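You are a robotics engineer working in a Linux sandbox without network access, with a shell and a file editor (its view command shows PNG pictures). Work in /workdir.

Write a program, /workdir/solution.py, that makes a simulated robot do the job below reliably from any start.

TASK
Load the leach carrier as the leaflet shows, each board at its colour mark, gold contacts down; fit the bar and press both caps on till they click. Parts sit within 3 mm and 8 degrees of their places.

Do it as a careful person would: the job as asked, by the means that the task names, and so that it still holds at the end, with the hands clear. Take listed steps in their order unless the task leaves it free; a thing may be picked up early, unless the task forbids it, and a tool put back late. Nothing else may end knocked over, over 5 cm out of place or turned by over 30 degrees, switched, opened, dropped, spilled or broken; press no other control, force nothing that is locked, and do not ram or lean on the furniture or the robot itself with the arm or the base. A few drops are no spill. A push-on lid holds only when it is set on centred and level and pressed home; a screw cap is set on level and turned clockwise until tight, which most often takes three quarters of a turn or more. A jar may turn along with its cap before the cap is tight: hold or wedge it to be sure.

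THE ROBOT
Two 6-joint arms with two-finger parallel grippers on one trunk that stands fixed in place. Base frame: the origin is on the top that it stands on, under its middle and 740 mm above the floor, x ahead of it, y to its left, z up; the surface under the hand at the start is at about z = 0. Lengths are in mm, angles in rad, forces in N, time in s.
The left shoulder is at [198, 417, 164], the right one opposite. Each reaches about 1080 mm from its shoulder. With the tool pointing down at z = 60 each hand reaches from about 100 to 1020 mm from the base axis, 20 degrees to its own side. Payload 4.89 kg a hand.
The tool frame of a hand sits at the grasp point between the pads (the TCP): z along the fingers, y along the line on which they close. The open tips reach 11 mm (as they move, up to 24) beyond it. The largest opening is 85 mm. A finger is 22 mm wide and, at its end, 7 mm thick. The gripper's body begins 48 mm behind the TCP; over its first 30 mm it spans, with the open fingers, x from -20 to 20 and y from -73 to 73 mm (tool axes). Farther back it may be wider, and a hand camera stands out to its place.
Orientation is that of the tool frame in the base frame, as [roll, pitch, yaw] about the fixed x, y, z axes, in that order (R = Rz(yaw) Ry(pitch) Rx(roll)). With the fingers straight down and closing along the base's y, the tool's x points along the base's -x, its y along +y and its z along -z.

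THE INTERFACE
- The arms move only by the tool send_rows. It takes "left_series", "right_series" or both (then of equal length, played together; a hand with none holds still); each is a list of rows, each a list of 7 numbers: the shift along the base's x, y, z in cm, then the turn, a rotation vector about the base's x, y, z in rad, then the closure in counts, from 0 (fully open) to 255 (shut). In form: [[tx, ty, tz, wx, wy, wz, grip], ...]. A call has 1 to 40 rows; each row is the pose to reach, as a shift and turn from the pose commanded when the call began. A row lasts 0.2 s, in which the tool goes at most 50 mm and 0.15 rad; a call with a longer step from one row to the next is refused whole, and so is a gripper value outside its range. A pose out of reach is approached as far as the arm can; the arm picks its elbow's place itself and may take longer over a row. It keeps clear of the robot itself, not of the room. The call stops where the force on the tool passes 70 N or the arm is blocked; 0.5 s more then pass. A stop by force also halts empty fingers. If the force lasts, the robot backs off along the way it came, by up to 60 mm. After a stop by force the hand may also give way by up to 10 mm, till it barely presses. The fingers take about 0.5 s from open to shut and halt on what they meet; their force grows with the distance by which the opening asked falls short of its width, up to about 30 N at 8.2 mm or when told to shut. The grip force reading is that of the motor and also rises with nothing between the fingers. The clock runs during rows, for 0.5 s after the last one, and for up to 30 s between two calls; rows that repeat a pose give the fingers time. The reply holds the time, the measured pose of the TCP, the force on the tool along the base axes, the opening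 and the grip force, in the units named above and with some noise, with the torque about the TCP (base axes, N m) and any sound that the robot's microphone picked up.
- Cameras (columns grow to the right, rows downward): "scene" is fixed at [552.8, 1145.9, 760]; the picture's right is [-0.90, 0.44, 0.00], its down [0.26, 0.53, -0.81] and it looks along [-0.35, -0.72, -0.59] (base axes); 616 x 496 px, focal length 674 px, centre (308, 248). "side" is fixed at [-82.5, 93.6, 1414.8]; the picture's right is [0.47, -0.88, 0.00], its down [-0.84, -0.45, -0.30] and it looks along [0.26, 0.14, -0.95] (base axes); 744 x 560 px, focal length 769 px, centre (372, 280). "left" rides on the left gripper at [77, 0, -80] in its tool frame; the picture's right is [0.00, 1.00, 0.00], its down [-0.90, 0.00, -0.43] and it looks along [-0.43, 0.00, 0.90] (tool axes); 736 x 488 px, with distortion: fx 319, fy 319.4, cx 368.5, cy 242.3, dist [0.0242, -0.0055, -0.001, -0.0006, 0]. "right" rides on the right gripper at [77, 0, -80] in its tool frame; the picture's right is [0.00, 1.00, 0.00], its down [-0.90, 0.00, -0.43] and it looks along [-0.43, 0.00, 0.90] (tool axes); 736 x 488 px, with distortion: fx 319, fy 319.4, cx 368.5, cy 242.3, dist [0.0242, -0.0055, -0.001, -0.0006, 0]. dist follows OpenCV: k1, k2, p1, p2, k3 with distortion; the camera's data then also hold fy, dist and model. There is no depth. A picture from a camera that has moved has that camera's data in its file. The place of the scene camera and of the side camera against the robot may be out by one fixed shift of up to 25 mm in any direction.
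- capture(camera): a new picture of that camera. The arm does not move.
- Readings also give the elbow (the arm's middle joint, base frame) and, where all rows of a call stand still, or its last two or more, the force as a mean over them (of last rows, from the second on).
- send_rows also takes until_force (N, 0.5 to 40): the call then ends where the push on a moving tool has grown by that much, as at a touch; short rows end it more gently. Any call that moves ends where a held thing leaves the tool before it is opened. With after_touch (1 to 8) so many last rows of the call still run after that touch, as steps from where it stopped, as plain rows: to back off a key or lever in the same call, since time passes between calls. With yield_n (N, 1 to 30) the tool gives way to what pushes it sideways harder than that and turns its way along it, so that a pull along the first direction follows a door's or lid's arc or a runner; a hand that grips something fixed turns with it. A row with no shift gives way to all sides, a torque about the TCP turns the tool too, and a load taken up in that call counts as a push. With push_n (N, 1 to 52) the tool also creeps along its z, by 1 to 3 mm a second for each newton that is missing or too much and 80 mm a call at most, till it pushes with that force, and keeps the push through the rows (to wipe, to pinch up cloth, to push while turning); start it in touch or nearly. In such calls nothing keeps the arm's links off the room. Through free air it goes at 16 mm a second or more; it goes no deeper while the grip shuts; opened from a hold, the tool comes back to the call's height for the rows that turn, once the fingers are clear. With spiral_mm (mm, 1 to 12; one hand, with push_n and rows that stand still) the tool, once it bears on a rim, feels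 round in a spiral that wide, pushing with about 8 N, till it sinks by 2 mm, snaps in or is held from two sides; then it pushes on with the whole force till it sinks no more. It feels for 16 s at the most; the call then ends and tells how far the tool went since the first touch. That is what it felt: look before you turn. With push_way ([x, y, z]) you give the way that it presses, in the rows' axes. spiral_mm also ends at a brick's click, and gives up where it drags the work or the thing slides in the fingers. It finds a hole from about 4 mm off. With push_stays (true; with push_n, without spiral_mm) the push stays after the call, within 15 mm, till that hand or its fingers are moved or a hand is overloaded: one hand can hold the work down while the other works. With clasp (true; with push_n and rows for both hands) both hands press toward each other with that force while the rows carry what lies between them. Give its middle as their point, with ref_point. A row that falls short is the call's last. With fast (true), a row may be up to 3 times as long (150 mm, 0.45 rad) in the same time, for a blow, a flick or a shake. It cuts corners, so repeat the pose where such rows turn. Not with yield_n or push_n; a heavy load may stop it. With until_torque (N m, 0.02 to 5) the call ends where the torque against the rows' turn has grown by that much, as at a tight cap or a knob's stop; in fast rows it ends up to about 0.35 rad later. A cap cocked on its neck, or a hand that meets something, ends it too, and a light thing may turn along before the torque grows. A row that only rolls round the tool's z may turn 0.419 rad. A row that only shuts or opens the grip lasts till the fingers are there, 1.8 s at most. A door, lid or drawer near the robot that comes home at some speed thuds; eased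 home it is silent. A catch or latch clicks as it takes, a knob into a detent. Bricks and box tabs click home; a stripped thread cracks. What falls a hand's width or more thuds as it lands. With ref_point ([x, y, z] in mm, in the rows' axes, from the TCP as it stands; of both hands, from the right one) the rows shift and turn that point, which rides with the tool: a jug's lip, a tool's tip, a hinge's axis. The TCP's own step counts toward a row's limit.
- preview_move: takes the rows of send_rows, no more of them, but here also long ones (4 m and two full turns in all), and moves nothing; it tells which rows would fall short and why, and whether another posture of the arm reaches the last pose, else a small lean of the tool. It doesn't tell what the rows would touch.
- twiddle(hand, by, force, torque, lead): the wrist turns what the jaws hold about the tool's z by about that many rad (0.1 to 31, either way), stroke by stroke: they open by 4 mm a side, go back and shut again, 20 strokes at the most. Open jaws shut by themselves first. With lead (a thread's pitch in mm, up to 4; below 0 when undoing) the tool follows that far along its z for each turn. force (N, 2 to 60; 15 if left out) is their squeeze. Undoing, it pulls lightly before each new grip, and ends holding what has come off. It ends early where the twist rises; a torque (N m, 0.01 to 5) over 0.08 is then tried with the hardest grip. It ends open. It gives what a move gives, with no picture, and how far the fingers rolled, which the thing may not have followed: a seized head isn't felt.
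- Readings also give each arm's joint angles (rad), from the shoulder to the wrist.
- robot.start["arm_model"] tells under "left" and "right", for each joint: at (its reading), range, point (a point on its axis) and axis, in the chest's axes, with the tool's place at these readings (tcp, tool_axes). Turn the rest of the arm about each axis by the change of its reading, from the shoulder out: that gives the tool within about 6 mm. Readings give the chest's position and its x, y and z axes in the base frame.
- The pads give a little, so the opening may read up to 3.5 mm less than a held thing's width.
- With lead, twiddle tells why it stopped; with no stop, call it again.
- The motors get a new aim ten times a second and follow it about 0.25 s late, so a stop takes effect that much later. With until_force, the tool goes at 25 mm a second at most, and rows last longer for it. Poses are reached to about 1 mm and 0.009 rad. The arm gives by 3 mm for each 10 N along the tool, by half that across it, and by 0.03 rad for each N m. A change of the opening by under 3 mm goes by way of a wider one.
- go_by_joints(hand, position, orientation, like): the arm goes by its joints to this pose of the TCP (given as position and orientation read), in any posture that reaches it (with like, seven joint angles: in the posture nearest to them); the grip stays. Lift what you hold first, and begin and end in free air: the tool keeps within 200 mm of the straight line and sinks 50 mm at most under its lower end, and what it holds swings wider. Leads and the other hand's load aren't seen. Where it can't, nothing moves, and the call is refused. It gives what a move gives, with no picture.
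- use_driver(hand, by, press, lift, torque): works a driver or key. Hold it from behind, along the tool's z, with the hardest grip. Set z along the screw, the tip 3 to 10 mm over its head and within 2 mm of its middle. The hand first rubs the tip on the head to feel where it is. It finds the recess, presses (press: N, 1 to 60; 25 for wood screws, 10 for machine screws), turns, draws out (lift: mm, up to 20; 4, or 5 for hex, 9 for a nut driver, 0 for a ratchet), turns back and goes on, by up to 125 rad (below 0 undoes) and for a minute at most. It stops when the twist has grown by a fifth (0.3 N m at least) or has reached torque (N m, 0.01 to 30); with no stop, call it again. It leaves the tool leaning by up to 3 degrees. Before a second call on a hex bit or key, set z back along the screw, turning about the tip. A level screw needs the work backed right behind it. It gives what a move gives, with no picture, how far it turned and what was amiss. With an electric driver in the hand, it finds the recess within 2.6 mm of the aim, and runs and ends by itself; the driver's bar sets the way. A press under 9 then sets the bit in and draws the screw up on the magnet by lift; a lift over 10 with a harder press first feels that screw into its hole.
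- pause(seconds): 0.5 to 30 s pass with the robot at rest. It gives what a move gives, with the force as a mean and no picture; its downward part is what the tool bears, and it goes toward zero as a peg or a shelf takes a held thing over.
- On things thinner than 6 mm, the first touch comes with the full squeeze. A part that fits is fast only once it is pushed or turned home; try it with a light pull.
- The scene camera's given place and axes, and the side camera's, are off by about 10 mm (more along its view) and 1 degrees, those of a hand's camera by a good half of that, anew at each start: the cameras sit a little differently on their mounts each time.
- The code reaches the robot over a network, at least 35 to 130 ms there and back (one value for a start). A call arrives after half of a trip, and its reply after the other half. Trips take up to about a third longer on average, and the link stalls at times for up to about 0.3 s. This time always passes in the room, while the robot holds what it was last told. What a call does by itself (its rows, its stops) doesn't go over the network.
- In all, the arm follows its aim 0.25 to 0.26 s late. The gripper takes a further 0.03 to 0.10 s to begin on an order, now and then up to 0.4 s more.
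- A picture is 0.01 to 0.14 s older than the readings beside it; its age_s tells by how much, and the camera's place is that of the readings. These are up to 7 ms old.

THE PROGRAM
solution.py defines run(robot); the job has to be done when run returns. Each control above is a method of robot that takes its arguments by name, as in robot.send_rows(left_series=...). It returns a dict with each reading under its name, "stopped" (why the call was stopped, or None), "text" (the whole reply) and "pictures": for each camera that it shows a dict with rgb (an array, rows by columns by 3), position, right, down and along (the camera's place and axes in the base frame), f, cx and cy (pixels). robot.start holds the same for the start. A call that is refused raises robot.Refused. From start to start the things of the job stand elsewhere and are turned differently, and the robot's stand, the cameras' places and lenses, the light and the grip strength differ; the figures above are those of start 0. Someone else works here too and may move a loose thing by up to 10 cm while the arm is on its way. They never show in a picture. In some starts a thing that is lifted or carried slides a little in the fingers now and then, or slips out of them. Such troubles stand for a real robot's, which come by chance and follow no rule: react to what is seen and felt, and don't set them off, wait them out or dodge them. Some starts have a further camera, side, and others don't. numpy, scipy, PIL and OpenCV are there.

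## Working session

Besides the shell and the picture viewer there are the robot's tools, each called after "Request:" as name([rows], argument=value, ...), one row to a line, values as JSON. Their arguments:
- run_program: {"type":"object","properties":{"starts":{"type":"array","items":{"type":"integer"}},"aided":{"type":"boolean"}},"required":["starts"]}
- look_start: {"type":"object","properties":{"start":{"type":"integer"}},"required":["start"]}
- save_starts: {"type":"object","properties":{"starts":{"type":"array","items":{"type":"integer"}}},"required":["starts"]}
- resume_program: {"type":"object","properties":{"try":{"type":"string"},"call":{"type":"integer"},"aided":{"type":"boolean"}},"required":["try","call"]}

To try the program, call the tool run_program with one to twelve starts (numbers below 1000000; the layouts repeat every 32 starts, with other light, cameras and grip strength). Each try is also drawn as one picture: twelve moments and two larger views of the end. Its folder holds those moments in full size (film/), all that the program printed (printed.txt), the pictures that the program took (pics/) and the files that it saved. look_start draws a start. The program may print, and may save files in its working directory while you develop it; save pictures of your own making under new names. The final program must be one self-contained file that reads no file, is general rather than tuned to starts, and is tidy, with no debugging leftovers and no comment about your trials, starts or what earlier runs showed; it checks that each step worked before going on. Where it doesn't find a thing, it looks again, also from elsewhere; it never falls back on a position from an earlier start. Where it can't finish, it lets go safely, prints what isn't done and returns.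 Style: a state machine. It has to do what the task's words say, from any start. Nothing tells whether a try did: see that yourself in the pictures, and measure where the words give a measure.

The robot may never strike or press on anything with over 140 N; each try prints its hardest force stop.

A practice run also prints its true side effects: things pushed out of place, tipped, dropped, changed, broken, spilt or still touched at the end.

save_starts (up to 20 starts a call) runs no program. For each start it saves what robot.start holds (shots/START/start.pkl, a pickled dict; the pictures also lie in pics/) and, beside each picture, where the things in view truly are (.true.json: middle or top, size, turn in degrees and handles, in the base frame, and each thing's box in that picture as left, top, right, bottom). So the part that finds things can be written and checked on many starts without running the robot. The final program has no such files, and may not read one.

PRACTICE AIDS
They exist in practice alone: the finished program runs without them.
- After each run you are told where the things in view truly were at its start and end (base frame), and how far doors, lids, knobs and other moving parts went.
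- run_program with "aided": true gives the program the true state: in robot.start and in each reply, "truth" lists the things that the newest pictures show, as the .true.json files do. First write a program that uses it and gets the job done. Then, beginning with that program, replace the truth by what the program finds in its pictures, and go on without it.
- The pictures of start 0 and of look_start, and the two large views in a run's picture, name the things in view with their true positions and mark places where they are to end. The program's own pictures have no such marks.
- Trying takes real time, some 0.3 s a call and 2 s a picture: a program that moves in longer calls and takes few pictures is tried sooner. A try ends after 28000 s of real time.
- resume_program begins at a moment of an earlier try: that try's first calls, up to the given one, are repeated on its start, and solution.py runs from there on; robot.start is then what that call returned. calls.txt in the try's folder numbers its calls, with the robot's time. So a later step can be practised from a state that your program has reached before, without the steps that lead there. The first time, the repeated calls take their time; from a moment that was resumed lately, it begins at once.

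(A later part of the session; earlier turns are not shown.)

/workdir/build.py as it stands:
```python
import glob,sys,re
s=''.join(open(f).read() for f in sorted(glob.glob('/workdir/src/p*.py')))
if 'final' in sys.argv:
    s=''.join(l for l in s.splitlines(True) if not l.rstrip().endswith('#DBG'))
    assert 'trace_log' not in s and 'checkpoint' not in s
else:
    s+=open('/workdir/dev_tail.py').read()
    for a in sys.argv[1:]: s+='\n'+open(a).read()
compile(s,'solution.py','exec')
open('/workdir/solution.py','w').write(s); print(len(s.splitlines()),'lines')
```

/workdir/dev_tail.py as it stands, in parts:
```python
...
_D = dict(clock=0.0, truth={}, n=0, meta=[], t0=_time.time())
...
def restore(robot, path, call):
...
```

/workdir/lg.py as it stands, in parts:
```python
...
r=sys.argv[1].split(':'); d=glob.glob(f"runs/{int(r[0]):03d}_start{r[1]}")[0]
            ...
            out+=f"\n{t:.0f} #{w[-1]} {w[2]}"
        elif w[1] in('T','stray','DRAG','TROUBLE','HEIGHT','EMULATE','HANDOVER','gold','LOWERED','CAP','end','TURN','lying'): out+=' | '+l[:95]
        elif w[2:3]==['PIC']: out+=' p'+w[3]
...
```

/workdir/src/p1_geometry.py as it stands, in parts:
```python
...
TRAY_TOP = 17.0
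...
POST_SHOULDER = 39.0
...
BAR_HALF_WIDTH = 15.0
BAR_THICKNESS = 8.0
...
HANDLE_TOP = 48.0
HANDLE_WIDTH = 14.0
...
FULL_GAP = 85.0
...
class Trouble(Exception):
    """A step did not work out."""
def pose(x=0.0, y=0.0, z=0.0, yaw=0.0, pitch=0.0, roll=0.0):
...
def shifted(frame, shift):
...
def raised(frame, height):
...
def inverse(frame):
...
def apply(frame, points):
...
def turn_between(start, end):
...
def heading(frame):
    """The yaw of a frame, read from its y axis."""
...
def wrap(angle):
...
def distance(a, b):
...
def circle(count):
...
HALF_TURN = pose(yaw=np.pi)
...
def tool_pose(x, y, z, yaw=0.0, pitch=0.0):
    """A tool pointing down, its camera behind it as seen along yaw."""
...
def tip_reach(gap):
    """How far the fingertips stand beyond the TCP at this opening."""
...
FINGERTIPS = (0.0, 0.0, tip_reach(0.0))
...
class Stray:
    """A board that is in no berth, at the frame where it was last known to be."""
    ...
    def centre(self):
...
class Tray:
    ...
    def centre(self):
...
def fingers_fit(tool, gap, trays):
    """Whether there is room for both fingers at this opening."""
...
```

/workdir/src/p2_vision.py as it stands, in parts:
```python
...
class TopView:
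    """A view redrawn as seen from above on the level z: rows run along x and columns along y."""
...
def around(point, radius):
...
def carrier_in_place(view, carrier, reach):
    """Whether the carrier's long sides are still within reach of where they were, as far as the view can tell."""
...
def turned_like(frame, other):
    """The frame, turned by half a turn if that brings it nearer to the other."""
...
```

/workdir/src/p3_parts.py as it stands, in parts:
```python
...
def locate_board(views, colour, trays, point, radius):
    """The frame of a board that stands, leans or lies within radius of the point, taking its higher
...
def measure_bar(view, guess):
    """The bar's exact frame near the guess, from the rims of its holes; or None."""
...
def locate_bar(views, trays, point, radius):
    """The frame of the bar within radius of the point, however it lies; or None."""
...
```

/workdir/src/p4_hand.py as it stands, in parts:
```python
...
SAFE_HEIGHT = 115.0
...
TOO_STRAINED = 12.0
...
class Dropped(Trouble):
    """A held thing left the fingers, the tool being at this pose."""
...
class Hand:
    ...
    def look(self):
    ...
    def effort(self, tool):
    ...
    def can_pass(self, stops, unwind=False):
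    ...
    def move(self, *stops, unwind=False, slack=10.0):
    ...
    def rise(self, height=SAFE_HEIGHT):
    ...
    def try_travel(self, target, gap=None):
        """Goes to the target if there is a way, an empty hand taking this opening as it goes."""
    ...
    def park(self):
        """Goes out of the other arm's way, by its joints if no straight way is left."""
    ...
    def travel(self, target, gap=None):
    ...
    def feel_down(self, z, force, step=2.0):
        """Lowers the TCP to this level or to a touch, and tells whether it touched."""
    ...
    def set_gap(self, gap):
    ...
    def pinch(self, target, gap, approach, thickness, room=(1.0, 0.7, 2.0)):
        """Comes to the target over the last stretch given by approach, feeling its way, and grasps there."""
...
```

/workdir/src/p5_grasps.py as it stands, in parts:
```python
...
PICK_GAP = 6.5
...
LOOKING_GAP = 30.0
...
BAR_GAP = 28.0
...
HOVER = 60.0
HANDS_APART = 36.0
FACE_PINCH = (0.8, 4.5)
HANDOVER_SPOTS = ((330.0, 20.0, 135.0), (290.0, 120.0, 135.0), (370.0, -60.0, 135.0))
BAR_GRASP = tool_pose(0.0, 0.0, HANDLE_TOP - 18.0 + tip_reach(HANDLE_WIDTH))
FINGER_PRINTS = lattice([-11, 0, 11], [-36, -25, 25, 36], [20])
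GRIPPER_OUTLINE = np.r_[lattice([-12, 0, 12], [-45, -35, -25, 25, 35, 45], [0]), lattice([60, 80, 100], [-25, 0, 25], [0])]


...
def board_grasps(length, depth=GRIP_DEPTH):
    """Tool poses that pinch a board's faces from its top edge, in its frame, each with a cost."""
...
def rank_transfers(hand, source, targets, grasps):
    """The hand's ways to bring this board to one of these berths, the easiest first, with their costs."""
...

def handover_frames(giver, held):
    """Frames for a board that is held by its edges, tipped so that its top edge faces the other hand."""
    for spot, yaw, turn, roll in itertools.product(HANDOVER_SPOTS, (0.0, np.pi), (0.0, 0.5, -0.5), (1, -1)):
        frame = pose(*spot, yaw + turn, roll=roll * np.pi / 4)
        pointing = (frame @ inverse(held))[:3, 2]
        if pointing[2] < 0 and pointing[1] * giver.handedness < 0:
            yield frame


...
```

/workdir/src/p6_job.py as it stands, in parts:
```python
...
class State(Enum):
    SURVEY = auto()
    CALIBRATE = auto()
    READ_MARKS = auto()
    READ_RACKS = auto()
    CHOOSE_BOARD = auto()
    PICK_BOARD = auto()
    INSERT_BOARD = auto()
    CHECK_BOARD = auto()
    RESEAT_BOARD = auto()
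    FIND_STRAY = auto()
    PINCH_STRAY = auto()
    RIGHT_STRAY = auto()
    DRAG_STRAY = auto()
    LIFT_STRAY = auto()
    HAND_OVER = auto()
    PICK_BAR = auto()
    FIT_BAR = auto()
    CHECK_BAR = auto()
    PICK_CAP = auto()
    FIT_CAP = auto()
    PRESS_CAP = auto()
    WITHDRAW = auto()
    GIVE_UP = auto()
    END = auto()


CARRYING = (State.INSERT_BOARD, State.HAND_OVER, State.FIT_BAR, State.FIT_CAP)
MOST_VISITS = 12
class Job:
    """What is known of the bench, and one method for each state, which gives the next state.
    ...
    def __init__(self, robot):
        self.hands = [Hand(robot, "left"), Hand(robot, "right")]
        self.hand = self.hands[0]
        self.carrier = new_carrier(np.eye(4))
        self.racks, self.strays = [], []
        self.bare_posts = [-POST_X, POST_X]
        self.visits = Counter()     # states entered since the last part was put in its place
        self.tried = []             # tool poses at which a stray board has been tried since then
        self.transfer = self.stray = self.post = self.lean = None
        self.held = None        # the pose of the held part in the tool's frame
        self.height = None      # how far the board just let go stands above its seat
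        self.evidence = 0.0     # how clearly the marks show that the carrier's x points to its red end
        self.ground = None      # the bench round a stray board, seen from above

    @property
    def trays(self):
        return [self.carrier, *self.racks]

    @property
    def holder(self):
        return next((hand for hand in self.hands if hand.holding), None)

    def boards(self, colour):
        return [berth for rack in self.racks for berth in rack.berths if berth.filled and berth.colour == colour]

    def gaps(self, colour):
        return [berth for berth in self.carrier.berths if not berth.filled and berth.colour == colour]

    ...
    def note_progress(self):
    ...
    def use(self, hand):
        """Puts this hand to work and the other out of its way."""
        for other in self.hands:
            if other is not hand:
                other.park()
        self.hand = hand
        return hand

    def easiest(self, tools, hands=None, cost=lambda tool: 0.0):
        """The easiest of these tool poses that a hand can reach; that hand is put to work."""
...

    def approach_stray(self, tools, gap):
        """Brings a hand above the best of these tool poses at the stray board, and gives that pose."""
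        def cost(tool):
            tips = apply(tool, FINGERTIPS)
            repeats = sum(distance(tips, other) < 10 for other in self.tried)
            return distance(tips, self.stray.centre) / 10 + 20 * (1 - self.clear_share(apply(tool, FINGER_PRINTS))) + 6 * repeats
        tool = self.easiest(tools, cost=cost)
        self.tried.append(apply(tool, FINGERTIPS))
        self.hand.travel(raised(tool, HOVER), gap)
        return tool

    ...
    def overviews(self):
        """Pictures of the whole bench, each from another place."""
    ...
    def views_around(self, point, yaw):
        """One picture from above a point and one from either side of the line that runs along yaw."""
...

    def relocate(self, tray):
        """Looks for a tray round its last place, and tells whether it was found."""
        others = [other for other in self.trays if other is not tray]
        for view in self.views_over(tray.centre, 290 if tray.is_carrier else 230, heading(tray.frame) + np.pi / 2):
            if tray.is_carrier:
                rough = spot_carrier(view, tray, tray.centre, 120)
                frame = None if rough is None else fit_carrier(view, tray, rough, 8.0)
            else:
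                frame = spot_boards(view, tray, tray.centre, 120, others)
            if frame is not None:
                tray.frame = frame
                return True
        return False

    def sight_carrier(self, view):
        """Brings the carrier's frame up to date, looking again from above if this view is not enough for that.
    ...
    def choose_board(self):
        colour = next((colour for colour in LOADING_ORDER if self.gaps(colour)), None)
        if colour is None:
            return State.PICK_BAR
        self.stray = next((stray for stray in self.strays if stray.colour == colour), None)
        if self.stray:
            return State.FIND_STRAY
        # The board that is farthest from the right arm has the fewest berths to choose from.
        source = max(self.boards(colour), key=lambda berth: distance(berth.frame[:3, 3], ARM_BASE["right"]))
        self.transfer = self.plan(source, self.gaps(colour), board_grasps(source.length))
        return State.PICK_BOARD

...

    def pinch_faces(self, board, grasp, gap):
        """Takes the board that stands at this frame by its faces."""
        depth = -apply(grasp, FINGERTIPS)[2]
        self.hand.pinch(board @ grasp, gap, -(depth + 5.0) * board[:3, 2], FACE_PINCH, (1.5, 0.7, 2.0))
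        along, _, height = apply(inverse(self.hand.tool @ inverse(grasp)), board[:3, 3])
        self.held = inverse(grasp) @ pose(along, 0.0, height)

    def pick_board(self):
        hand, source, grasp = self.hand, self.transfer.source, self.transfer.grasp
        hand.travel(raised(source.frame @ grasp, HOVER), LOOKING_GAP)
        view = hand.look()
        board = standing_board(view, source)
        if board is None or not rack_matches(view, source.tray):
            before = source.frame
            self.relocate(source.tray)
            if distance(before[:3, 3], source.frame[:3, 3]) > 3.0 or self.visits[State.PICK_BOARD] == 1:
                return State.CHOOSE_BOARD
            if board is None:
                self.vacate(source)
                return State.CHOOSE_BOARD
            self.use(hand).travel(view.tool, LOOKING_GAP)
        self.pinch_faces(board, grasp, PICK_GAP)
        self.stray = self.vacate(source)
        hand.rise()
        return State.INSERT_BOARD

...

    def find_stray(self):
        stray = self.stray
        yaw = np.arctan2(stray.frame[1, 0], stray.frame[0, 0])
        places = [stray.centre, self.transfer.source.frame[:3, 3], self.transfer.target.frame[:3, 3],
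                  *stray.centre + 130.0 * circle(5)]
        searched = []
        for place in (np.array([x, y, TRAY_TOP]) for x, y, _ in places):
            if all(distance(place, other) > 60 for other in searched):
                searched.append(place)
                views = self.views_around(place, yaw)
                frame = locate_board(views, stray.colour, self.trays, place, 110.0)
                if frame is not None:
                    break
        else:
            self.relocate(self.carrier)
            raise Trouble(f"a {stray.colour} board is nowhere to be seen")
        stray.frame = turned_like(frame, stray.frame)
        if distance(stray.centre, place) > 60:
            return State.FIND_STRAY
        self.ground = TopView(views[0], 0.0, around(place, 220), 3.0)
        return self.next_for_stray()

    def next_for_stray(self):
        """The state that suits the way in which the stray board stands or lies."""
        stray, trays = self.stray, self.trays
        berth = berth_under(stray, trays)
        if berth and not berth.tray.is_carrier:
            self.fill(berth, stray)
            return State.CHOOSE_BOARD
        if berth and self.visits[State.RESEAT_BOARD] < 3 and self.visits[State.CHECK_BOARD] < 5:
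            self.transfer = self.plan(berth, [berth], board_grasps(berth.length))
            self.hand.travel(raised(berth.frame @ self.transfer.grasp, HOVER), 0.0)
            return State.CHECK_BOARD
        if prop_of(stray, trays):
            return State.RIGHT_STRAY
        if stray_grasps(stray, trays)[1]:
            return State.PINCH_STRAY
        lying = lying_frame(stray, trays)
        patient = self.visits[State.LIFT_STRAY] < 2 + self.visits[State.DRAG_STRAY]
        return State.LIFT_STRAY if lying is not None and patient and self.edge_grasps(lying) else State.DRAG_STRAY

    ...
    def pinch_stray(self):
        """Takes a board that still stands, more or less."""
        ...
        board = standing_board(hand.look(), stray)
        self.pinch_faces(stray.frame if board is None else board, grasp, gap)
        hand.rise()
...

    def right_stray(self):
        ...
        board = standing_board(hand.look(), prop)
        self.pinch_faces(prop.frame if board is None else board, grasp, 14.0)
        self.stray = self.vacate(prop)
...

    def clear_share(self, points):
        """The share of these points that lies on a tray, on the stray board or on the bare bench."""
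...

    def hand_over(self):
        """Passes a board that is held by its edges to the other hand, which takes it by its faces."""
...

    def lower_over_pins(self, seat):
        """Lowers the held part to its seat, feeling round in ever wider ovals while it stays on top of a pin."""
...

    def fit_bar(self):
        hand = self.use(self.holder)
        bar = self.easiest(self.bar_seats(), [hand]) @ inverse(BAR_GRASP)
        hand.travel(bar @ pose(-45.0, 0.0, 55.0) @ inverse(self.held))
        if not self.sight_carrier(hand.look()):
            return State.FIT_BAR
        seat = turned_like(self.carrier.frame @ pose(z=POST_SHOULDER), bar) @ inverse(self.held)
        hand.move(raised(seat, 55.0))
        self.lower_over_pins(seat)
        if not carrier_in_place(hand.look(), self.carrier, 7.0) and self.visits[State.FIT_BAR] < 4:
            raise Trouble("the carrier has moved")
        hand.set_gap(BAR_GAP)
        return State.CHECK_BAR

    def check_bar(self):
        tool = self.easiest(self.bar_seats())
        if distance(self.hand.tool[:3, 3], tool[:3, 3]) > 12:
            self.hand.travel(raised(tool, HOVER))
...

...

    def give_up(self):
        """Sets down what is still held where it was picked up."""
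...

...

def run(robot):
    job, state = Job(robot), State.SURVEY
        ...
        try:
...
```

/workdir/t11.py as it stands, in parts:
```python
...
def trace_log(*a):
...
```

```bash
cd /workdir; python3 - <<'E'
p='/workdir/src/p5_grasps.py'; s=open(p).read()
s=s.replace('''def handover_frames(giver, held):
    """Frames for a board that is held by its edges, tipped so that its top edge faces the other hand."""''','''def plate_edge(bar):
    """Where a bar that lies on its side has its plate's upper edge: a frame like a board's, in the bar's frame."""
    side = np.sign(bar[2, 1])
    return pose(0.0, side * BAR_HALF_WIDTH, BAR_THICKNESS / 2, roll=-side * np.pi / 2)


def handover_frames(giver, held):
    """Frames for a part that is held from its side, tipped so that its top faces the other hand."""''')
s=s.replace('''BAR_GRASP = tool_pose(0.0, 0.0, HANDLE_TOP - 18.0 + tip_reach(HANDLE_WIDTH))
''','''BAR_GRASP = tool_pose(0.0, 0.0, HANDLE_TOP - 18.0 + tip_reach(HANDLE_WIDTH))
PLATE_GRASPS = [pose(x, yaw=yaw) @ tool_pose(0.0, 0.0, tip_reach(BAR_THICKNESS) - 16.0) for x in (-26.0, 26.0) for yaw in (0.0, np.pi)]
TURNING_X = 370.0
''')
s=s.replace('''FACE_PINCH = (0.8, 4.5)
''','''FACE_PINCH = (0.8, 4.5)
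PLATE_PINCH = (BAR_THICKNESS - 3.0, BAR_THICKNESS + 2.0)
HANDLE_PINCH = (HANDLE_WIDTH - 3.5, HANDLE_WIDTH + 2.0)
''')
open(p,'w').write(s)

p='/workdir/src/p6_job.py'; s=open(p).read()
s=s.replace('''    PICK_BAR = auto()
''','''    SPOT_BAR = auto()
    FIND_BAR = auto()
    PICK_BAR = auto()
    LIFT_BAR = auto()
    PASS_BAR = auto()
''')
s=s.replace("    HAND_OVER = auto()\n","    PASS_STRAY = auto()\n").replace("State.HAND_OVER","State.PASS_STRAY")
s=s.replace("    WITHDRAW = auto()\n","    SET_DOWN = auto()\n    WITHDRAW = auto()\n")
s=s.replace("CARRYING = (State.INSERT_BOARD, State.PASS_STRAY, State.FIT_BAR, State.FIT_CAP)","CARRYING = (State.INSERT_BOARD, State.PASS_STRAY, State.PASS_BAR, State.FIT_BAR, State.FIT_CAP)")
s=s.replace("            return State.PICK_BAR\n        self.stray = next","            return State.SPOT_BAR\n        self.stray = next")
s=s.replace('''        self.ground = None      # the bench round a stray board, seen from above
''','''        self.ground = None      # the bench round a stray board, seen from above
        self.bar = None         # the frame at which the bar was last known to be
        self.home = None        # the frame at which the held part can be set down again
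''')
old=s[s.index("    def pinch_faces(self"):s.index("    def pick_board(self")]
new='''    def take(self, frame, grasp, gap, thickness, top=0.0):
        """Pinches the part that stands at this frame, with its top at this z, and notes how it is held."""
        depth = top - apply(grasp, FINGERTIPS)[2]
        self.hand.pinch(frame @ grasp, gap, -(depth + 5.0) * frame[:3, 2], thickness, (1.5, 0.7, 2.0))
        along, _, height = apply(inverse(self.hand.tool @ inverse(grasp)), frame[:3, 3])
        self.held = inverse(grasp) @ pose(along, 0.0, height)

'''
s=s.replace(old,new)
s=s.replace("self.pinch_faces(board, grasp, PICK_GAP)","self.take(board, grasp, PICK_GAP, FACE_PINCH)")
s=s.replace("self.pinch_faces(stray.frame if board is None else board, grasp, gap)","self.take(stray.frame if board is None else board, grasp, gap, FACE_PINCH)")
s=s.replace("self.pinch_faces(prop.frame if board is None else board, grasp, 14.0)","self.take(prop.frame if board is None else board, grasp, 14.0, FACE_PINCH)")
old=s[s.index("    def hand_over(self"):s.index("    def lower_over_pins(self")]
new='''    def hand_over(self, options, thickness, top=0.0):
        """Passes the held part to the other hand in the easiest way. Each option gives a cost for the
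        taking hand, the part's frame and a grasp; the index of the one that was used is given back."""
        giver, grip, retreat = self.use(self.holder), inverse(self.held), pose(z=-HOVER)
        taker, above = self.partner, pose(z=HOVER)
        costs = [cost + giver.effort(frame @ grip) + giver.effort(frame @ grip @ retreat) for cost, frame, _ in options]
        for index in np.argsort(costs)[:12]:
            _, frame, grasp = options[index]
            if giver.try_travel(frame @ grip) and taker.can_pass([frame @ above @ grasp, frame @ grasp], unwind=True):
                break
        else:
            raise Trouble("the hands cannot meet")
        trace_log("HANDOVER", giver.name, np.round(frame[:3, 3]), np.round(grasp[:3, 3]), round(costs[index], 1))  #DBG
        frame, self.hand = giver.tool @ self.held, taker
        taker.travel(frame @ above @ grasp, LOOKING_GAP)
        taker.look()  #DBG
        try:
            self.take(frame, grasp, thickness[1] + 18.0, thickness, top)
        except Trouble:
            taker.move(frame @ above @ grasp)
            raise
        giver.set_gap(giver.gap + 15.0)
        giver.move(giver.tool @ retreat, slack=2 * HOVER)
        return index

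    def pass_stray(self):
        """Passes a board that is held by its edges to the other hand, which takes it by its faces."""
        giver, colour = self.use(self.holder), self.stray.colour
        side = apply(inverse(self.held), FINGERTIPS)[0]
        grasps = [(cost, grasp) for cost, grasp in board_grasps(self.stray.length)
                  if cost < 1 and (side - grasp[0, 3]) * np.sign(side) > HANDS_APART]
        ranked = [entry for frame in handover_frames(giver, self.held)
                  for entry in rank_transfers(self.partner, Stray(colour, frame), self.gaps(colour), grasps)[:2]]
        index = self.hand_over([(cost, transfer.source.frame, transfer.grasp) for cost, transfer in ranked], FACE_PINCH)
        self.transfer = ranked[index][1]
        return State.INSERT_BOARD

    # States: the bar

    def bar_seats(self, grasp):
        return [self.carrier.frame @ pose(z=POST_SHOULDER, yaw=yaw) @ grasp for yaw in (0.0, np.pi)]

    def spot_bar(self):
        for view in self.overviews():
            frame = spot_bar(view, self.trays)
            if frame is not None:
                self.bar = frame
                return State.PICK_BAR
        self.relocate(self.carrier)
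        return State.FIND_BAR

    def find_bar(self):
        """Looks from nearby for a bar that has fallen or been moved."""
        last = self.carrier.frame if self.bar is None else self.bar
        frame = self.search(last, [last[:3, 3], self.carrier.centre], lambda views, place: locate_bar(views, self.trays, place, 110.0))
        if frame is None:
            return State.SPOT_BAR
        self.bar = frame
        on_carrier = inverse(self.carrier.frame) @ frame
        if np.all(np.abs(on_carrier[:3, 3] - (0, 0, POST_SHOULDER)) < (8.0, 6.0, 4.0)) and abs(on_carrier[0, 0]) > 0.999:
            return State.CHECK_BAR
        return State.PICK_BAR if frame[2, 2] > 0.7 else State.LIFT_BAR

    def draw_bar_back(self):
        """Lifts the bar to where it can turn without sweeping the leaflet."""
        hand = self.hand
        hand.rise(SAFE_HEIGHT + 20)
        if hand.tool[0, 3] > TURNING_X:
            hand.try_travel(shifted(hand.tool, (TURNING_X - hand.tool[0, 3], 0.0, 0.0)))

    def pick_bar(self):
        hands = [hand for hand in self.hands if min(map(hand.strain, self.bar_seats(BAR_GRASP))) < TOO_STRAINED / 2]
        bar = self.easiest([self.bar @ BAR_GRASP, self.bar @ HALF_TURN @ BAR_GRASP], hands) @ inverse(BAR_GRASP)
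        self.hand.travel(raised(bar @ pose(-40.0) @ BAR_GRASP, 70.0), FULL_GAP)
        if bar[2, 3] < 4.0:
            bar = measure_bar(self.hand.look(), pose(*bar[:2, 3], 0.0, heading(bar)))
            if bar is None:
                raise Trouble("the bar is not where it was")
            self.bar = self.home = bar
        self.take(bar, BAR_GRASP, BAR_GAP, HANDLE_PINCH, HANDLE_TOP)
        self.draw_bar_back()
        return State.FIT_BAR

    def lift_bar(self):
        """Takes a bar that lies on its side by its plate."""
        edge = plate_edge(self.bar)
        options = [(self.bar @ edge @ pose(roll=roll), grasp) for roll in (0.0, 0.2, -0.2) for grasp in PLATE_GRASPS]
        tools = [frame @ grasp for frame, grasp in options]
        tool = self.easiest(tools, cost=lambda tool: 3 * np.hypot(*tool[:2, 2]) + 6 * self.repeats(tool)
                            + 20 * (not fingers_fit(tool, BAR_GAP, self.trays)))
        frame, grasp = next(option for option, other in zip(options, tools) if other is tool)
        self.tried.append(tool)
        self.hand.travel(raised(tool, HOVER), BAR_GAP)
        self.hand.look()  #DBG
        self.take(frame, grasp, BAR_GAP, PLATE_PINCH)
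        self.held = self.held @ inverse(edge)
        self.draw_bar_back()
        return State.PASS_BAR

    def pass_bar(self):
        """Passes a bar that is held by its plate to the other hand, which takes it by its handle."""
        giver, taker = self.use(self.holder), self.partner
        along = -8.0 * np.sign(inverse(self.held)[0, 3])
        grasps = [pose(along, yaw=yaw) @ BAR_GRASP for yaw in (0.0, np.pi)]
        self.hand_over([(taker.effort(frame @ grasp), frame, grasp) for frame in handover_frames(giver, self.held)
                        for grasp in grasps], HANDLE_PINCH, HANDLE_TOP)
        return State.FIT_BAR

'''
s=s.replace(old,new)
old=s[s.index("    def fit_bar(self"):s.index("        if not carrier_in_place(hand.look(), self.carrier, 7.0)")]
new='''    def fit_bar(self):
        hand = self.use(self.holder)
        tool = self.easiest(self.bar_seats(inverse(self.held)), [hand])
        hand.travel(raised(tool @ pose(45.0), 55.0))
        if not self.sight_carrier(hand.look()):
            return State.FIT_BAR
        seat = turned_like(self.carrier.frame @ pose(z=POST_SHOULDER), tool @ self.held) @ inverse(self.held)
        hand.move(raised(seat, 55.0))
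        self.lower_over_pins(seat)
'''
s=s.replace(old,new)
s=s.replace('''        hand.set_gap(BAR_GAP)
        return State.CHECK_BAR''','''        hand.set_gap(BAR_GAP)
        self.bar = hand.tool @ self.held
        return State.CHECK_BAR''')
s=s.replace("        tool = self.easiest(self.bar_seats())\n","        tool = self.easiest(self.bar_seats(BAR_GRASP), cost=lambda tool: np.linalg.norm(turn_between(self.hand.tool, tool)))\n")
# shared search
old=s[s.index("    def find_stray(self"):s.index("    def next_for_stray")]
new='''    def find_stray(self):
        stray = self.stray
        places = [stray.centre, self.transfer.source.frame[:3, 3], self.transfer.target.frame[:3, 3]]
        frame = self.search(stray.frame, places, lambda views, place: locate_board(views, stray.colour, self.trays, place, 110.0))
        if frame is None:
            raise Trouble(f"a {stray.colour} board is nowhere to be seen")
        stray.frame = turned_like(frame, stray.frame)
        return self.next_for_stray()

'''
s=s.replace(old,new)
s=s.replace('''    def relocate(self, tray):''','''    def search(self, last, places, locate):
        """The frame of a part that was last at this frame, looked for at these places and then round the
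        first of them; or None. locate gives it, or None, from the views of one place."""
        yaw, searched = np.arctan2(last[1, 0], last[0, 0]), []
        places = [*places, *places[0] + 130.0 * circle(5)]
        while places:
            place = np.array([*places.pop(0)[:2], TRAY_TOP])
            if all(distance(place, other) > 50 for other in searched):
                searched.append(place)
                views = self.views_around(place, yaw)
                frame = locate(views, place) if views else None
                if frame is None:
                    continue
                if any(distance(frame[:3, 3], other) <= 50 for other in searched):
                    self.ground = TopView(views[0], 0.0, around(place, 220), 3.0)
                    return frame
                places.insert(0, frame[:3, 3])
                yaw = np.arctan2(frame[1, 0], frame[0, 0])
        self.relocate(self.carrier)
        return None

    def relocate(self, tray):''')
s=s.replace('''    def boards(self, colour):''','''    @property
    def partner(self):
        """The hand that is not at work."""
        return next(hand for hand in self.hands if hand is not self.hand)

    def boards(self, colour):''')
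s=s.replace('''        for other in self.hands:
            if other is not hand:
                other.park()
        self.hand = hand
        return hand
''','''        self.hand = hand
        self.partner.park()
        return hand
''')
s=s.replace('''        def cost(tool):
            tips = apply(tool, FINGERTIPS)
            repeats = sum(distance(tips, other) < 10 for other in self.tried)
            return distance(tips, self.stray.centre) / 10 + 20 * (1 - self.clear_share(apply(tool, FINGER_PRINTS))) + 6 * repeats
        tool = self.easiest(tools, cost=cost)
        self.tried.append(apply(tool, FINGERTIPS))
''','''        def cost(tool):
            crowding = 1 - self.clear_share(apply(tool, FINGER_PRINTS))
            return distance(apply(tool, FINGERTIPS), self.stray.centre) / 10 + 20 * crowding + 6 * self.repeats(tool)
        tool = self.easiest(tools, cost=cost)
        self.tried.append(tool)
''')
s=s.replace('''    def approach_stray(self, tools, gap):''','''    def repeats(self, tool):
        """How often the fingers have been tried at about this place and this way round."""
        return sum(distance(apply(tool, FINGERTIPS), apply(other, FINGERTIPS)) < 10 and abs(tool[:3, 1] @ other[:3, 1]) > 0.8
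                   for other in self.tried)

    def approach_stray(self, tools, gap):''')
s=s.replace("# tool poses at which a stray board has been tried since then","# tool poses at which a part has been tried since then")
old=s[s.index("    def give_up(self"):s.index("def run(robot)")]
new='''    def put_back(self):
        """Sets the held part down where it was picked up."""
        hand, tool = self.use(self.holder), self.home @ inverse(self.held)
        hand.travel(raised(tool, HOVER))
        hand.feel_down(tool[2, 3] - 10.0, 3.0, 3.0)
        hand.set_gap(hand.gap + 6.0)
        hand.rise(SAFE_HEIGHT + 20)

    def set_down(self):
        """Starts afresh with a part that does not go over its pin the way it is held."""
        self.put_back()
        return State.PICK_CAP if self.carrier.bar_fitted else State.SPOT_BAR

    def give_up(self):
        if self.holder:
            self.put_back()
        return State.WITHDRAW

    def recover(self, state, trouble):
        """The state to go on with after trouble in this one."""
        if state in (State.GIVE_UP, State.WITHDRAW):
            return State.END
        loading = not all(berth.filled for berth in self.carrier.berths)
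        if isinstance(trouble, Dropped) and loading:
            self.stray.frame = trouble.tool @ self.held
        elif isinstance(trouble, Dropped) and not self.carrier.bar_fitted:
            self.bar = trouble.tool @ self.held
        if self.holder and state in CARRYING:
            return State.SET_DOWN if state in (State.FIT_BAR, State.FIT_CAP) and self.visits[state] % 3 == 0 else state
        if self.holder:
            self.holder.set_gap(self.holder.gap + 4.0)
        if state in (State.SURVEY, State.CALIBRATE, State.READ_MARKS):
            return State.SURVEY
        if state is State.READ_RACKS:
            return State.READ_RACKS
        return State.CHOOSE_BOARD if loading else State.PICK_CAP if self.carrier.bar_fitted else State.FIND_BAR


'''
s=s.replace(old,new)
open(p,'w').write(s)
E
grep -n "picked_at\|self.home" src/*.py
```

```text
src/p4_hand.py:45:        self.picked_at = self.least_gap = None
src/p4_hand.py:234:        self.holding, self.picked_at, self.least_gap = True, self.tool, least - 0.1
src/p6_job.py:62:        self.home = None        # the frame at which the held part can be set down again
src/p6_job.py:601:            self.bar = self.home = bar
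src/p6_job.py:753:        hand, tool = self.use(self.holder), self.home @ inverse(self.held)
```

```bash
cd /workdir; python3 - <<'E'
p='/workdir/src/p6_job.py'; s=open(p).read()
s=s.replace("        self.home = None        # the frame at which the held part can be set down again\n","")
s=s.replace('''        if bar[2, 3] < 4.0:
            bar = measure_bar(self.hand.look(), pose(*bar[:2, 3], 0.0, heading(bar)))
            if bar is None:
                raise Trouble("the bar is not where it was")
            self.bar = self.home = bar
        self.take(bar, BAR_GRASP, BAR_GAP, HANDLE_PINCH, HANDLE_TOP)
''','''        on_bench = bar[2, 3] < 4.0
        exact = measure_bar(self.hand.look(), pose(*bar[:2, 3], 0.0, heading(bar))) if on_bench else None
        if exact is None and on_bench and self.visits[State.FIND_BAR] < 2:
            raise Trouble("the bar is not where it was")
        self.bar = bar if exact is None else exact
        self.take(self.bar, BAR_GRASP, BAR_GAP, HANDLE_PINCH, HANDLE_TOP)
''')
s=s.replace('''        hand, tool = self.use(self.holder), self.home @ inverse(self.held)
        hand.travel(raised(tool, HOVER))
        hand.feel_down(tool[2, 3] - 10.0, 3.0, 3.0)
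''','''        hand = self.use(self.holder)
        hand.try_travel(raised(hand.picked_at, HOVER))
        hand.feel_down(0.0, 3.0, 3.0)
''')
s=s.replace('''"""Sets the held part down where it was picked up."""''','''"""Sets the held part down where it was picked up, or else straight below the hand."""''')
s=s.replace('''        giver.set_gap(giver.gap + 15.0)
''','''        taker.picked_at = tool_pose(*giver.picked_at[:3, 3], heading(giver.picked_at))
        giver.set_gap(giver.gap + 15.0)
''')
open(p,'w').write(s)
E
cat > r1.py <<'E'
def resume(robot,job,state):
    job,state=restore(robot,'/workdir/runs/036_start13/ck.pkl',437)
    job.bar=job.hand.tool@job.held; job.tried=[]
    return job,State.FIND_BAR
E
python3 build.py r1.py; grep -n "^43[5-8]" runs/036_start13/calls.txt | cut -c1-150
```

```text
2407 lines
435:435 612.0 s send_rows
436:436 613.3 s send_rows
437:437 615.3 s send_rows
438:438 615.3 s preview_move
```

Request:
resume_program(try="036_start13", call=437, aided=true)

```text
start 13: the program ran to its end; ended at 768 s after 113 calls; force stops 0; side effects: none; picture: runs/037_start13/film.png
truly, at the start (base frame, mm): leach carrier middle [227.0, 79.0, 29.0], turned -166.0 degrees; green desktop board middle [326.0, 387.0, 23.0], turned -26.0 degrees; green desktop board middle [288.0, 309.0, 23.0], turned -26.0 degrees; green desktop board middle [321.0, -116.0, 23.0], turned 1.0 degrees; yellow divider middle [297.0, 328.0, 23.0], turned -26.0 degrees; blue laptop board middle [284.0, 384.0, 23.0], turned -26.0 degrees; blue laptop board middle [349.0, 352.0, 23.0], turned -26.0 degrees; blue laptop board middle [284.0, -95.0, 23.0], turned 1.0 degrees; blue laptop board middle [356.0, -94.0, 23.0], turned 1.0 degrees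; blue laptop board middle [286.0, -183.0, 23.0], turned 1.0 degrees; blue laptop board middle [358.0, -182.0, 23.0], turned 1.0 degrees; yellow divider middle [321.0, -138.0, 23.0], turned 1.0 degrees; red desktop board middle [336.0, 407.0, 23.0], turned -26.0 degrees; red desktop board middle [307.0, 348.0, 23.0], turned -26.0 degrees; red desktop board middle [322.0, -160.0, 23.0], turned 1.0 degrees; grey clamp bar middle [453.0, 105.0, 24.0], turned -93.0 degrees
truly, at the end (base frame, mm): leach carrier middle [227.0, 80.0, 29.0], turned -166.0 degrees; green desktop board middle [286.0, 95.0, 23.0], turned -76.0 degrees; green desktop board middle [305.0, 100.0, 23.0], turned 104.0 degrees; green desktop board middle [325.0, 103.0, 23.0], turned -76.0 degrees; yellow divider middle [188.0, 69.0, 23.0], turned 104.0 degrees; blue laptop board middle [237.0, 120.0, 23.0], turned -76.0 degrees; blue laptop board middle [217.0, 39.0, 23.0], turned -76.0 degrees; blue laptop board middle [255.0, 49.0, 23.0], turned -76.0 degrees; blue laptop board middle [237.0, 44.0, 23.0], turned -76.0 degrees; blue laptop board middle [219.0, 115.0, 23.0], turned -76.0 degrees; blue laptop board middle [200.0, 109.0, 23.0], turned -76.0 degrees; yellow divider middle [266.0, 89.0, 23.0], turned -76.0 degrees; red desktop board middle [149.0, 60.0, 23.0], turned -76.0 degrees; red desktop board middle [169.0, 66.0, 23.0], turned -76.0 degrees; red desktop board middle [131.0, 54.0, 23.0], turned -76.0 degrees; grey clamp bar middle [226.0, 80.0, 63.0], turned 14.0 degrees
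The carrier is loaded and closed.
calls 550 pics 12 real 514
```

```bash
cd /workdir; python3 lg.py 37:13 0 705 | grep -v "INHAND" | cut -c1-140 | head -70; grep INHAND runs/037_start13/log.txt | awk 'NR%3==0' | head -12
```

```text
 0.0 == FIND_BAR after call 437
 615.2 #439 mv l 6 [451.8, 83.2, 146.2] F [-0.3, 0.0, -0.2] [-0.03, -0.03, 0.02] gap 85.3 0.1 
 615.2 #440 PIC 0 left ['views', 'views_around']
 619.9 #442 mv l 18 [432.9, 108.0, 150.4] F [0.3, -1.7, 0.8] [0.03, -0.01, 0.02] gap 85.3 0.0 
 619.9 #443 PIC 1 left ['views', 'views_around']
 625.7 #445 mv l 25 [473.7, 112.6, 150.1] F [-0.8, 0.2, -0.5] [0.05, -0.04, 0.0] gap 85.3 0.1 
 625.7 #446 PIC 2 left ['views', 'views_around']
 625.7 fallen bar [453. 105.2 0.2] [ 0.7 0.1 86.1] [0.63 0.56 0.34]
 625.7 == PICK_BAR after call 446
 647.8 #449 mv l 13 [456.1, 145.1, 124.5] F [0.6, -0.9, -0.1] [0.0, -0.01, 0.03] gap 85.3 0.1 
 647.8 #450 PIC 3 left ['pick_bar', 'run']
 647.8 hole match 0.89 [461.7 232.9 8. ]
 647.8 hole match 0.85 [444.4 -22. 8. ]
 647.8 bar [453.15 105.34] -93.95 255.5 (64, 1.0) 0.16
 649.5 #451 mv l 5 [452.8, 104.6, 76.3] F [0.4, 0.1, -0.1] [-0.01, -0.03, 0.01] gap 28.2 0.1 
 649.5 settled 1 [ 0.81 -0.26 -0.7 ] [-1.6 2. -1.1]
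 652.5 #452 mv l 12 [453.1, 105.3, 54.2] F [0.1, -0.1, 0.0] [-0.02, 0.0, -0.01] gap 28.2 0.0 {'until_force': 6.0} 
 653.8 #453 mv l 3 [453.1, 105.3, 54.3] F [-0.6, -0.4, 0.6] [-0.02, -0.01, 0.02] gap 13.9 23.6 
 655.4 #454 mv l 5 [454.3, 105.9, 134.6] F [0.3, 0.2, -0.9] [0.0, 0.03, 0.01] gap 13.9 23.6 
 657.2 #456 mv l 6 [368.8, 105.4, 135.0] F [-0.7, -0.1, -0.8] [0.03, -0.01, 0.01] gap 13.9 23.5 
 657.2 == FIT_BAR after call 456
 661.5 #459 mv l 18 [183.6, 67.9, 147.9] F [-0.3, -0.4, -1.6] [0.01, 0.01, -0.04] gap 13.9 23.7 
 661.5 #460 PIC 4 left ['fit_bar', 'run']
 661.5 fit [227.16 79.24] -165.9 [('rail', 57, 1.0), ('red end', 23, 0.85), ('green end', 0, 0.0), ('slot', 0, 0.0)]
 663.2 #461 mv l 5 [227.7, 79.2, 148.2] F [-0.2, -0.5, -0.7] [0.03, 0.02, 0.0] gap 13.9 23.7 
 664.6 #462 mv l 4 [227.8, 79.3, 134.5] F [0.0, 0.5, -1.1] [-0.01, -0.01, -0.01] gap 13.9 23.8 
 666.0 #463 mv l 4 [226.7, 78.8, 122.2] F [-0.6, 0.7, -0.6] [0.01, -0.01, 0.02] gap 13.9 23.6 
 667.4 #464 mv l 4 [227.6, 79.6, 122.6] F [-0.1, 0.2, -1.5] [0.0, 0.04, 0.01] gap 13.9 23.5 
 667.4 settled 2 [0.25 0.28 0.3 ] [-0.6 -2. -5.6]
 672.3 #465 mv l 21 [227.2, 79.4, 93.4] F [-1.1, -0.3, 0.2] [0.04, -0.16, -0.03] gap 13.9 24.0 {'until_force': 5.0} STOP 21 (left hand): for
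 672.3 LOWERED 1.2 [-0.11 0.13 0.1 ] False
 672.3 #466 PIC 5 left ['fit_bar', 'run']
 672.3 in place (34, 1.0) 34
 673.8 #467 mv l 3 [227.2, 79.4, 93.3] F [0.4, -0.9, 0.1] [-0.01, 0.0, -0.01] gap 28.0 0.0 
 673.8 == CHECK_BAR after call 467
 675.5 #469 mv l 5 [227.4, 79.4, 124.5] F [-1.2, 0.1, 0.2] [-0.01, 0.01, 0.01] gap 28.0 0.1 
 676.9 #470 mv l 3 [227.4, 79.4, 124.5] F [-0.1, 0.4, -0.7] [0.05, 0.0, -0.01] gap 0.2 18.7 
 676.9 settled 0 [0.27 0.01 0.5 ] [ 3.6 -0. 1.4]
 679.7 #471 mv l 12 [227.2, 79.1, 111.0] F [-0.8, 0.2, 0.4] [0.06, -0.01, -0.02] gap 0.2 18.1 {'until_force': 3.0} STOP 11 (left hand): forc
 679.7 HEIGHT True 0.0 -0.2
 681.1 #472 mv l 4 [227.4, 79.2, 135.5] F [0.5, 0.0, -0.6] [0.0, 0.01, -0.02] gap 0.2 17.9 
 681.1 == PICK_CAP after call 472
 684.9 #474 mv l 16 [150.1, 179.9, 639.0] F [-0.9, 0.0, -0.4] [-0.01, 0.03, -0.01] gap 85.3 0.2 
 684.9 #475 PIC 6 left ['views', 'overviews']
 684.9 cap? [297. 482. 0.] 0.72 1.0 0.58
 684.9 cap? [ 475. -106. 0.] 1.09 1.0 0.83
 684.9 cap? [ 592. -375. 0.] 0.81 0.64 0.0
 684.9 cap? [ 593. -416. 0.] 0.52 0.37 0.0
 684.9 #476 preview left hand would fall short: row 6 (row 6: the arm would meet the robot's body; short by 4.0 mm and 0.0 rad; no clear pos
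 684.9 #477 preview left hand would fall short: row 8 (row 8: the arm would meet the robot's body; short by 4.0 mm and 0.0 rad; no clear pos
 684.9 #478 preview left hand would fall short: row 6 (row 6: the arm would meet the robot's body; short by 7.0 mm and 0.0 rad; no clear pos
 684.9 #479 preview left hand would fall short: row 9 (row 9: the arm would meet the robot's body; short by 7.0 mm and 0.0 rad; no clear pos
 684.9 #480 preview left hand would fall short: row 6 (row 6: the arm would meet the robot's body; short by 4.0 mm and 0.0 rad; no clear pos
 684.9 #481 preview left hand would fall short: row 8 (row 8: the arm would meet the robot's body; short by 4.0 mm and 0.0 rad; no clear pos
 684.9 #482 preview left hand would fall short: row 6 (row 6: the arm would meet the robot's body; short by 6.0 mm and 0.0 rad; no clear pos
 684.9 #483 preview left hand would fall short: row 8 (row 8: the arm would meet the robot's body; short by 6.0 mm and 0.0 rad; no clear pos
 684.9 #484 preview left hand would fall short: row 6 (row 6: the arm would meet the robot's body; short by 6.0 mm and 0.0 rad; no clear pos
 684.9 #485 preview left hand would fall short: row 8 (row 8: the arm would meet the robot's body; short by 6.0 mm and 0.0 rad; no clear pos
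 684.9 #486 preview left hand would fall short: row 6 (row 6: the arm would meet the robot's body; short by 6.0 mm and 0.0 rad; no clear pos
 684.9 #487 preview left hand would fall short: row 8 (row 8: the arm would meet the robot's body; short by 6.0 mm and 0.0 rad; no clear pos
 684.9 #488 preview left hand would fall short: row 6 (row 6: the arm would meet the robot's body; short by 7.0 mm and 0.0 rad; no clear pos
 684.9 #489 preview left hand would fall short: row 8 (row 8: the arm would meet the robot's body; short by 7.0 mm and 0.0 rad; no clear pos
 684.9 #490 preview left hand would fall short: row 7 (row 7: the arm would meet the robot's body; short by 7.0 mm and 0.0 rad; no clear pos
 684.9 #491 preview left hand would fall short: row 10 (row 10: the arm would meet the robot's body; short by 7.0 mm and 0.0 rad; no clear p
 684.9 #492 preview left hand would fall short: row 6 (row 6: the arm would meet the robot's body; short by 6.0 mm and 0.0 rad; no clear pos
 684.9 #493 preview left hand would fall short: row 8 (row 8: the arm would meet the robot's body; short by 6.0 mm and 0.0 rad; no clear pos
 684.9 #494 preview left hand would fall short: row 6 (row 6: the arm would meet the robot's body; short by 7.0 mm and 0.0 rad; no clear pos
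 684.9 #495 preview left hand would fall short: row 8 (row 8: the arm would meet the robot's body; short by 7.0 mm and 0.0 rad; no clear pos
 684.9 #496 preview left hand would fall short: row 8 (row 8: the arm would meet the robot's body; short by 7.0 mm and 0.0 rad; no clear pos
 684.9 #497 preview left hand would fall short: row 10 (row 10: the arm would meet the robot's body; short by 7.0 mm and 0.0 rad; no clear p
  661.5 INHAND grey  [ 0  0 30] 0 z 93.0
  666.0 INHAND grey  [ 0  0 30] 0 z 68.0
  699.0 INHAND red d [409 -73 245] 0 z 8.0
  705.4 INHAND green [  7 -15  80] 0 z 8.0
  711.9 INHAND green [ 15 -15  62] 0 z 8.0
  742.8 INHAND blue  [260 145 114] 0 z 8.0
  749.2 INHAND red d [-1 29 72] 0 z 8.0
```

View /workdir/runs/037_start13/film.png

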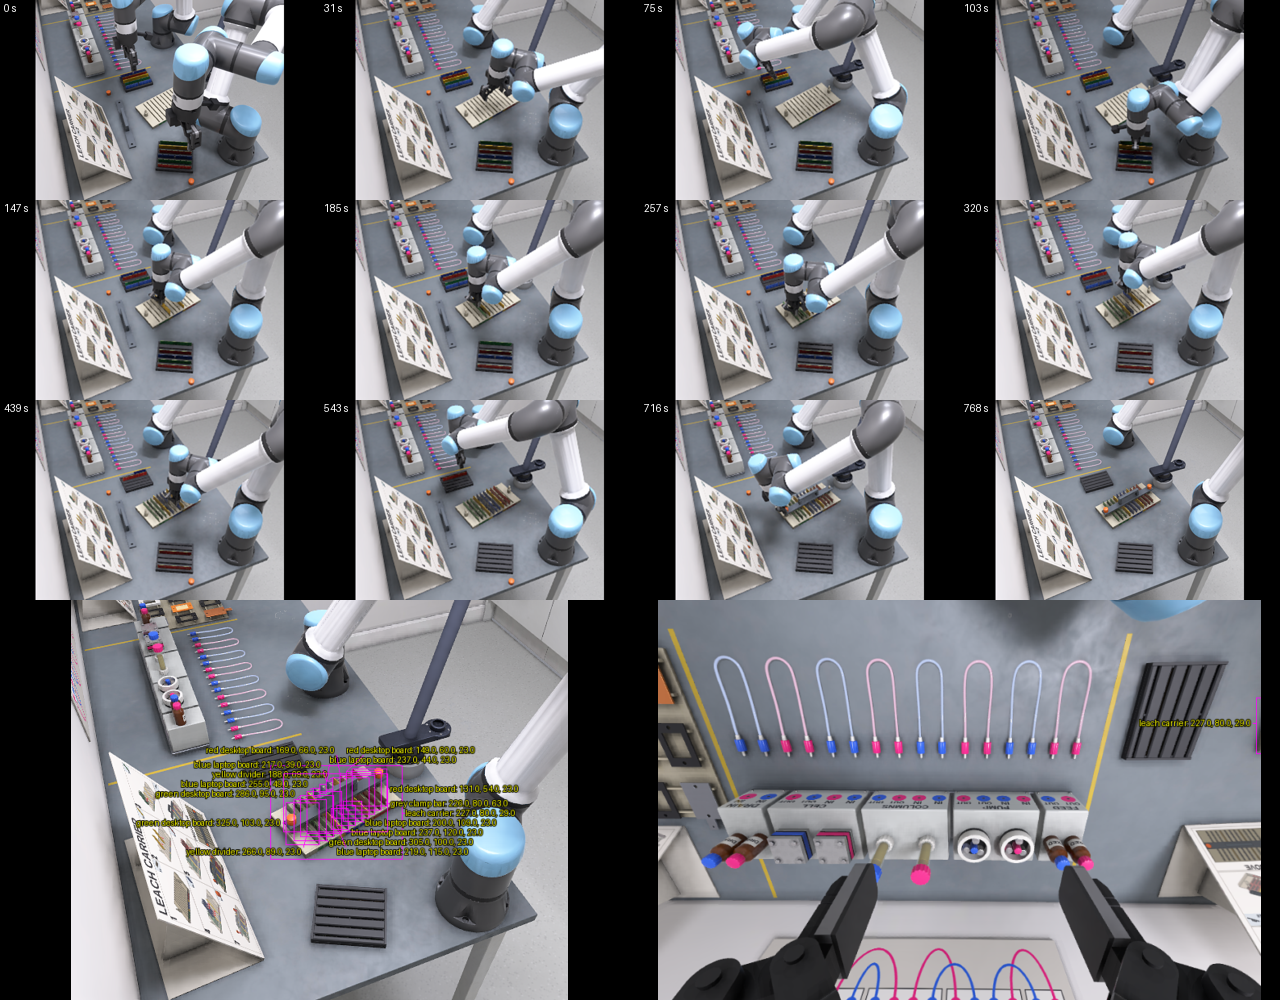

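```bash
cd /workdir; cat > res.py <<'E'
# generic resume: RES = [(run dir, call, state name)], chosen by the clock
def resume(robot,job,state):
    def clock(d,c): return float([l for l in open(f'/workdir/runs/{d}/calls.txt') if l.split()[0]==str(c)][0].split()[1])
    d,c,name=min(RES,key=lambda r:abs(clock(*r[:2])-robot.start['clock']))
    fresh=job
    job,state=restore(robot,f'/workdir/runs/{d}/ck.pkl',c)
    for k,v in vars(fresh).items(): vars(job).setdefault(k,v)
    job.tried=[]; job.visits=Counter(); _D['cap']=c+1500; _D['res']=d
    trace_log('RESUMED',d,c)
    return job,State[name]
E
cat > e12.py <<'E'
# emulated bar drops (dev only)
_fit_bar=Job.fit_bar; _ck=checkpoint; _E=dict(k=0)
def checkpoint(job,state):
    if state.name in('PICK_BAR','LIFT_BAR','CHECK_BAR','PASS_BAR'):
        for q in _D['truth'] or []:
            if 'bar' in q['name']: trace_log('   T',q['centre'],q['yaw'],q['tilt'],'est',apply(job.bar,(0,0,24)).round(1))
    _ck(job,state)
def fit_bar(job):
    modes=MODES[_D['res']]
    if _E['k']>=len(modes): return _fit_bar(job)
    mode=modes[_E['k']]; _E['k']+=1
    rng=_E.setdefault('rng',np.random.default_rng(int(abs(job.carrier.centre[0]))+SEED)); U=rng.uniform
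    hand=job.use(job.holder); home=_E.setdefault('home',job.bar); job.note_progress(); trace_log('EMULATE',mode)
    C=job.carrier.frame; s=rng.choice([-1,1])
    if mode in('out','in'):
        s=np.sign(home[0,1])*(-1 if mode=='out' else 1); F=shifted(home,(-8 if mode=='out' else 0,0,30))@pose(roll=1.05*s)
    if mode=='onside': F=C@pose(U(-30,30),s*U(25,35),75,U(-.1,.1),0,-1.05*s)
    if mode=='across': F=C@pose(U(-40,40),U(-30,30),70,s*U(.5,1.4),0,rng.choice([0,1.05]))
    if mode=='half': F=C@pose(U(-40,40),s*U(60,110),U(70,90),U(-1,1),U(-.1,.1),U(-.6,.6))
    if mode=='pins': F=C@pose(U(-5,5),U(-6,6),U(70,95),U(-.05,.05),U(-.05,.05),U(-.2,.2))
    if mode=='way':
        a=U(.2,.9); F=pose(*(home[:2,3]*(1-a)+C[:2,3]*a),81,heading(home)+a*wrap(2*(heading(C)-heading(home)))/2,U(-.1,.1),U(-.7,.7))
    try:
        tool=job.easiest([F@inverse(job.held),F@HALF_TURN@inverse(job.held)],[hand]); hand.travel(raised(tool,50)); hand.move(tool)
    except Trouble as e:
        trace_log('EMULATE failed',e); return State.FIT_BAR
    hand.set_gap(45); hand.move(hand.tool@pose(z=-50),slack=50); raise Dropped(tool)
Job.fit_bar=fit_bar
E
cat > m2.py <<'E'
RES=[('033_start16',408,'SPOT_BAR'),('033_start22',433,'SPOT_BAR'),('033_start64',437,'SPOT_BAR'),('033_start71',421,'SPOT_BAR')]
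MODES={'033_start16':['out','in','way'],'033_start22':['in','onside','half'],'033_start64':['onside','across','pins'],'033_start71':['half','way','out']}; SEED=0
E
python3 - <<'E'
p='/workdir/lg.py'; s=open(p).read()
s=s.replace("'T','stray',","'T','stray','fallen','cap','lying',")
open(p,'w').write(s)
E
python3 build.py res.py e12.py m2.py
```

```text
2445 lines
```

Request:
resume_program(try="033_start16", call=408, aided=true)

```text
start 16: the program ran to its end; ended at 860 s after 154 calls; force stops 0; side effects: none; picture: runs/038_start16/film.png
truly, at the start (base frame, mm): leach carrier middle [225.0, 114.0, 29.0], turned -78.0 degrees; green desktop board middle [349.0, 430.0, 23.0], turned 3.0 degrees; green desktop board middle [353.0, 342.0, 23.0], turned 3.0 degrees; green desktop board middle [323.0, -130.0, 23.0], turned 0.0 degrees; yellow divider middle [352.0, 364.0, 23.0], turned 3.0 degrees; blue laptop board middle [314.0, 406.0, 23.0], turned 3.0 degrees; blue laptop board middle [386.0, 410.0, 23.0], turned 3.0 degrees; blue laptop board middle [287.0, -108.0, 23.0], turned 0.0 degrees; blue laptop board middle [359.0, -108.0, 23.0], turned 0.0 degrees; blue laptop board middle [287.0, -196.0, 23.0], turned 0.0 degrees; blue laptop board middle [359.0, -196.0, 23.0], turned 0.0 degrees; yellow divider middle [323.0, -152.0, 23.0], turned 0.0 degrees; red desktop board middle [348.0, 452.0, 23.0], turned 3.0 degrees; red desktop board middle [351.0, 386.0, 23.0], turned 3.0 degrees; red desktop board middle [323.0, -174.0, 23.0], turned 0.0 degrees; grey clamp bar middle [426.0, 124.0, 24.0], turned -87.0 degrees
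truly, at the end (base frame, mm): leach carrier middle [225.0, 113.0, 29.0], turned -78.0 degrees; green desktop board middle [208.0, 191.0, 23.0], turned 12.0 degrees; green desktop board middle [211.0, 171.0, 23.0], turned 12.0 degrees; green desktop board middle [205.0, 211.0, 23.0], turned 12.0 degrees; yellow divider middle [217.0, 153.0, 23.0], turned 12.0 degrees; blue laptop board middle [260.0, 120.0, 23.0], turned 12.0 degrees; blue laptop board middle [255.0, 139.0, 23.0], turned 12.0 degrees; blue laptop board middle [186.0, 125.0, 23.0], turned 12.0 degrees; blue laptop board middle [264.0, 101.0, 23.0], turned 12.0 degrees; blue laptop board middle [193.0, 85.0, 23.0], turned 12.0 degrees; blue laptop board middle [189.0, 105.0, 23.0], turned 12.0 degrees; yellow divider middle [232.0, 73.0, 23.0], turned 12.0 degrees; red desktop board middle [236.0, 53.0, 23.0], turned 12.0 degrees; red desktop board middle [241.0, 34.0, 23.0], turned 12.0 degrees; red desktop board middle [246.0, 15.0, 23.0], turned 12.0 degrees; grey clamp bar middle [224.0, 112.0, 63.0], turned -78.0 degrees
FIT_BAR: a part slipped out of the fingers
CHECK_BAR: the bar is not on its posts
The carrier is loaded and closed.
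calls 562 pics 20 real 602
```

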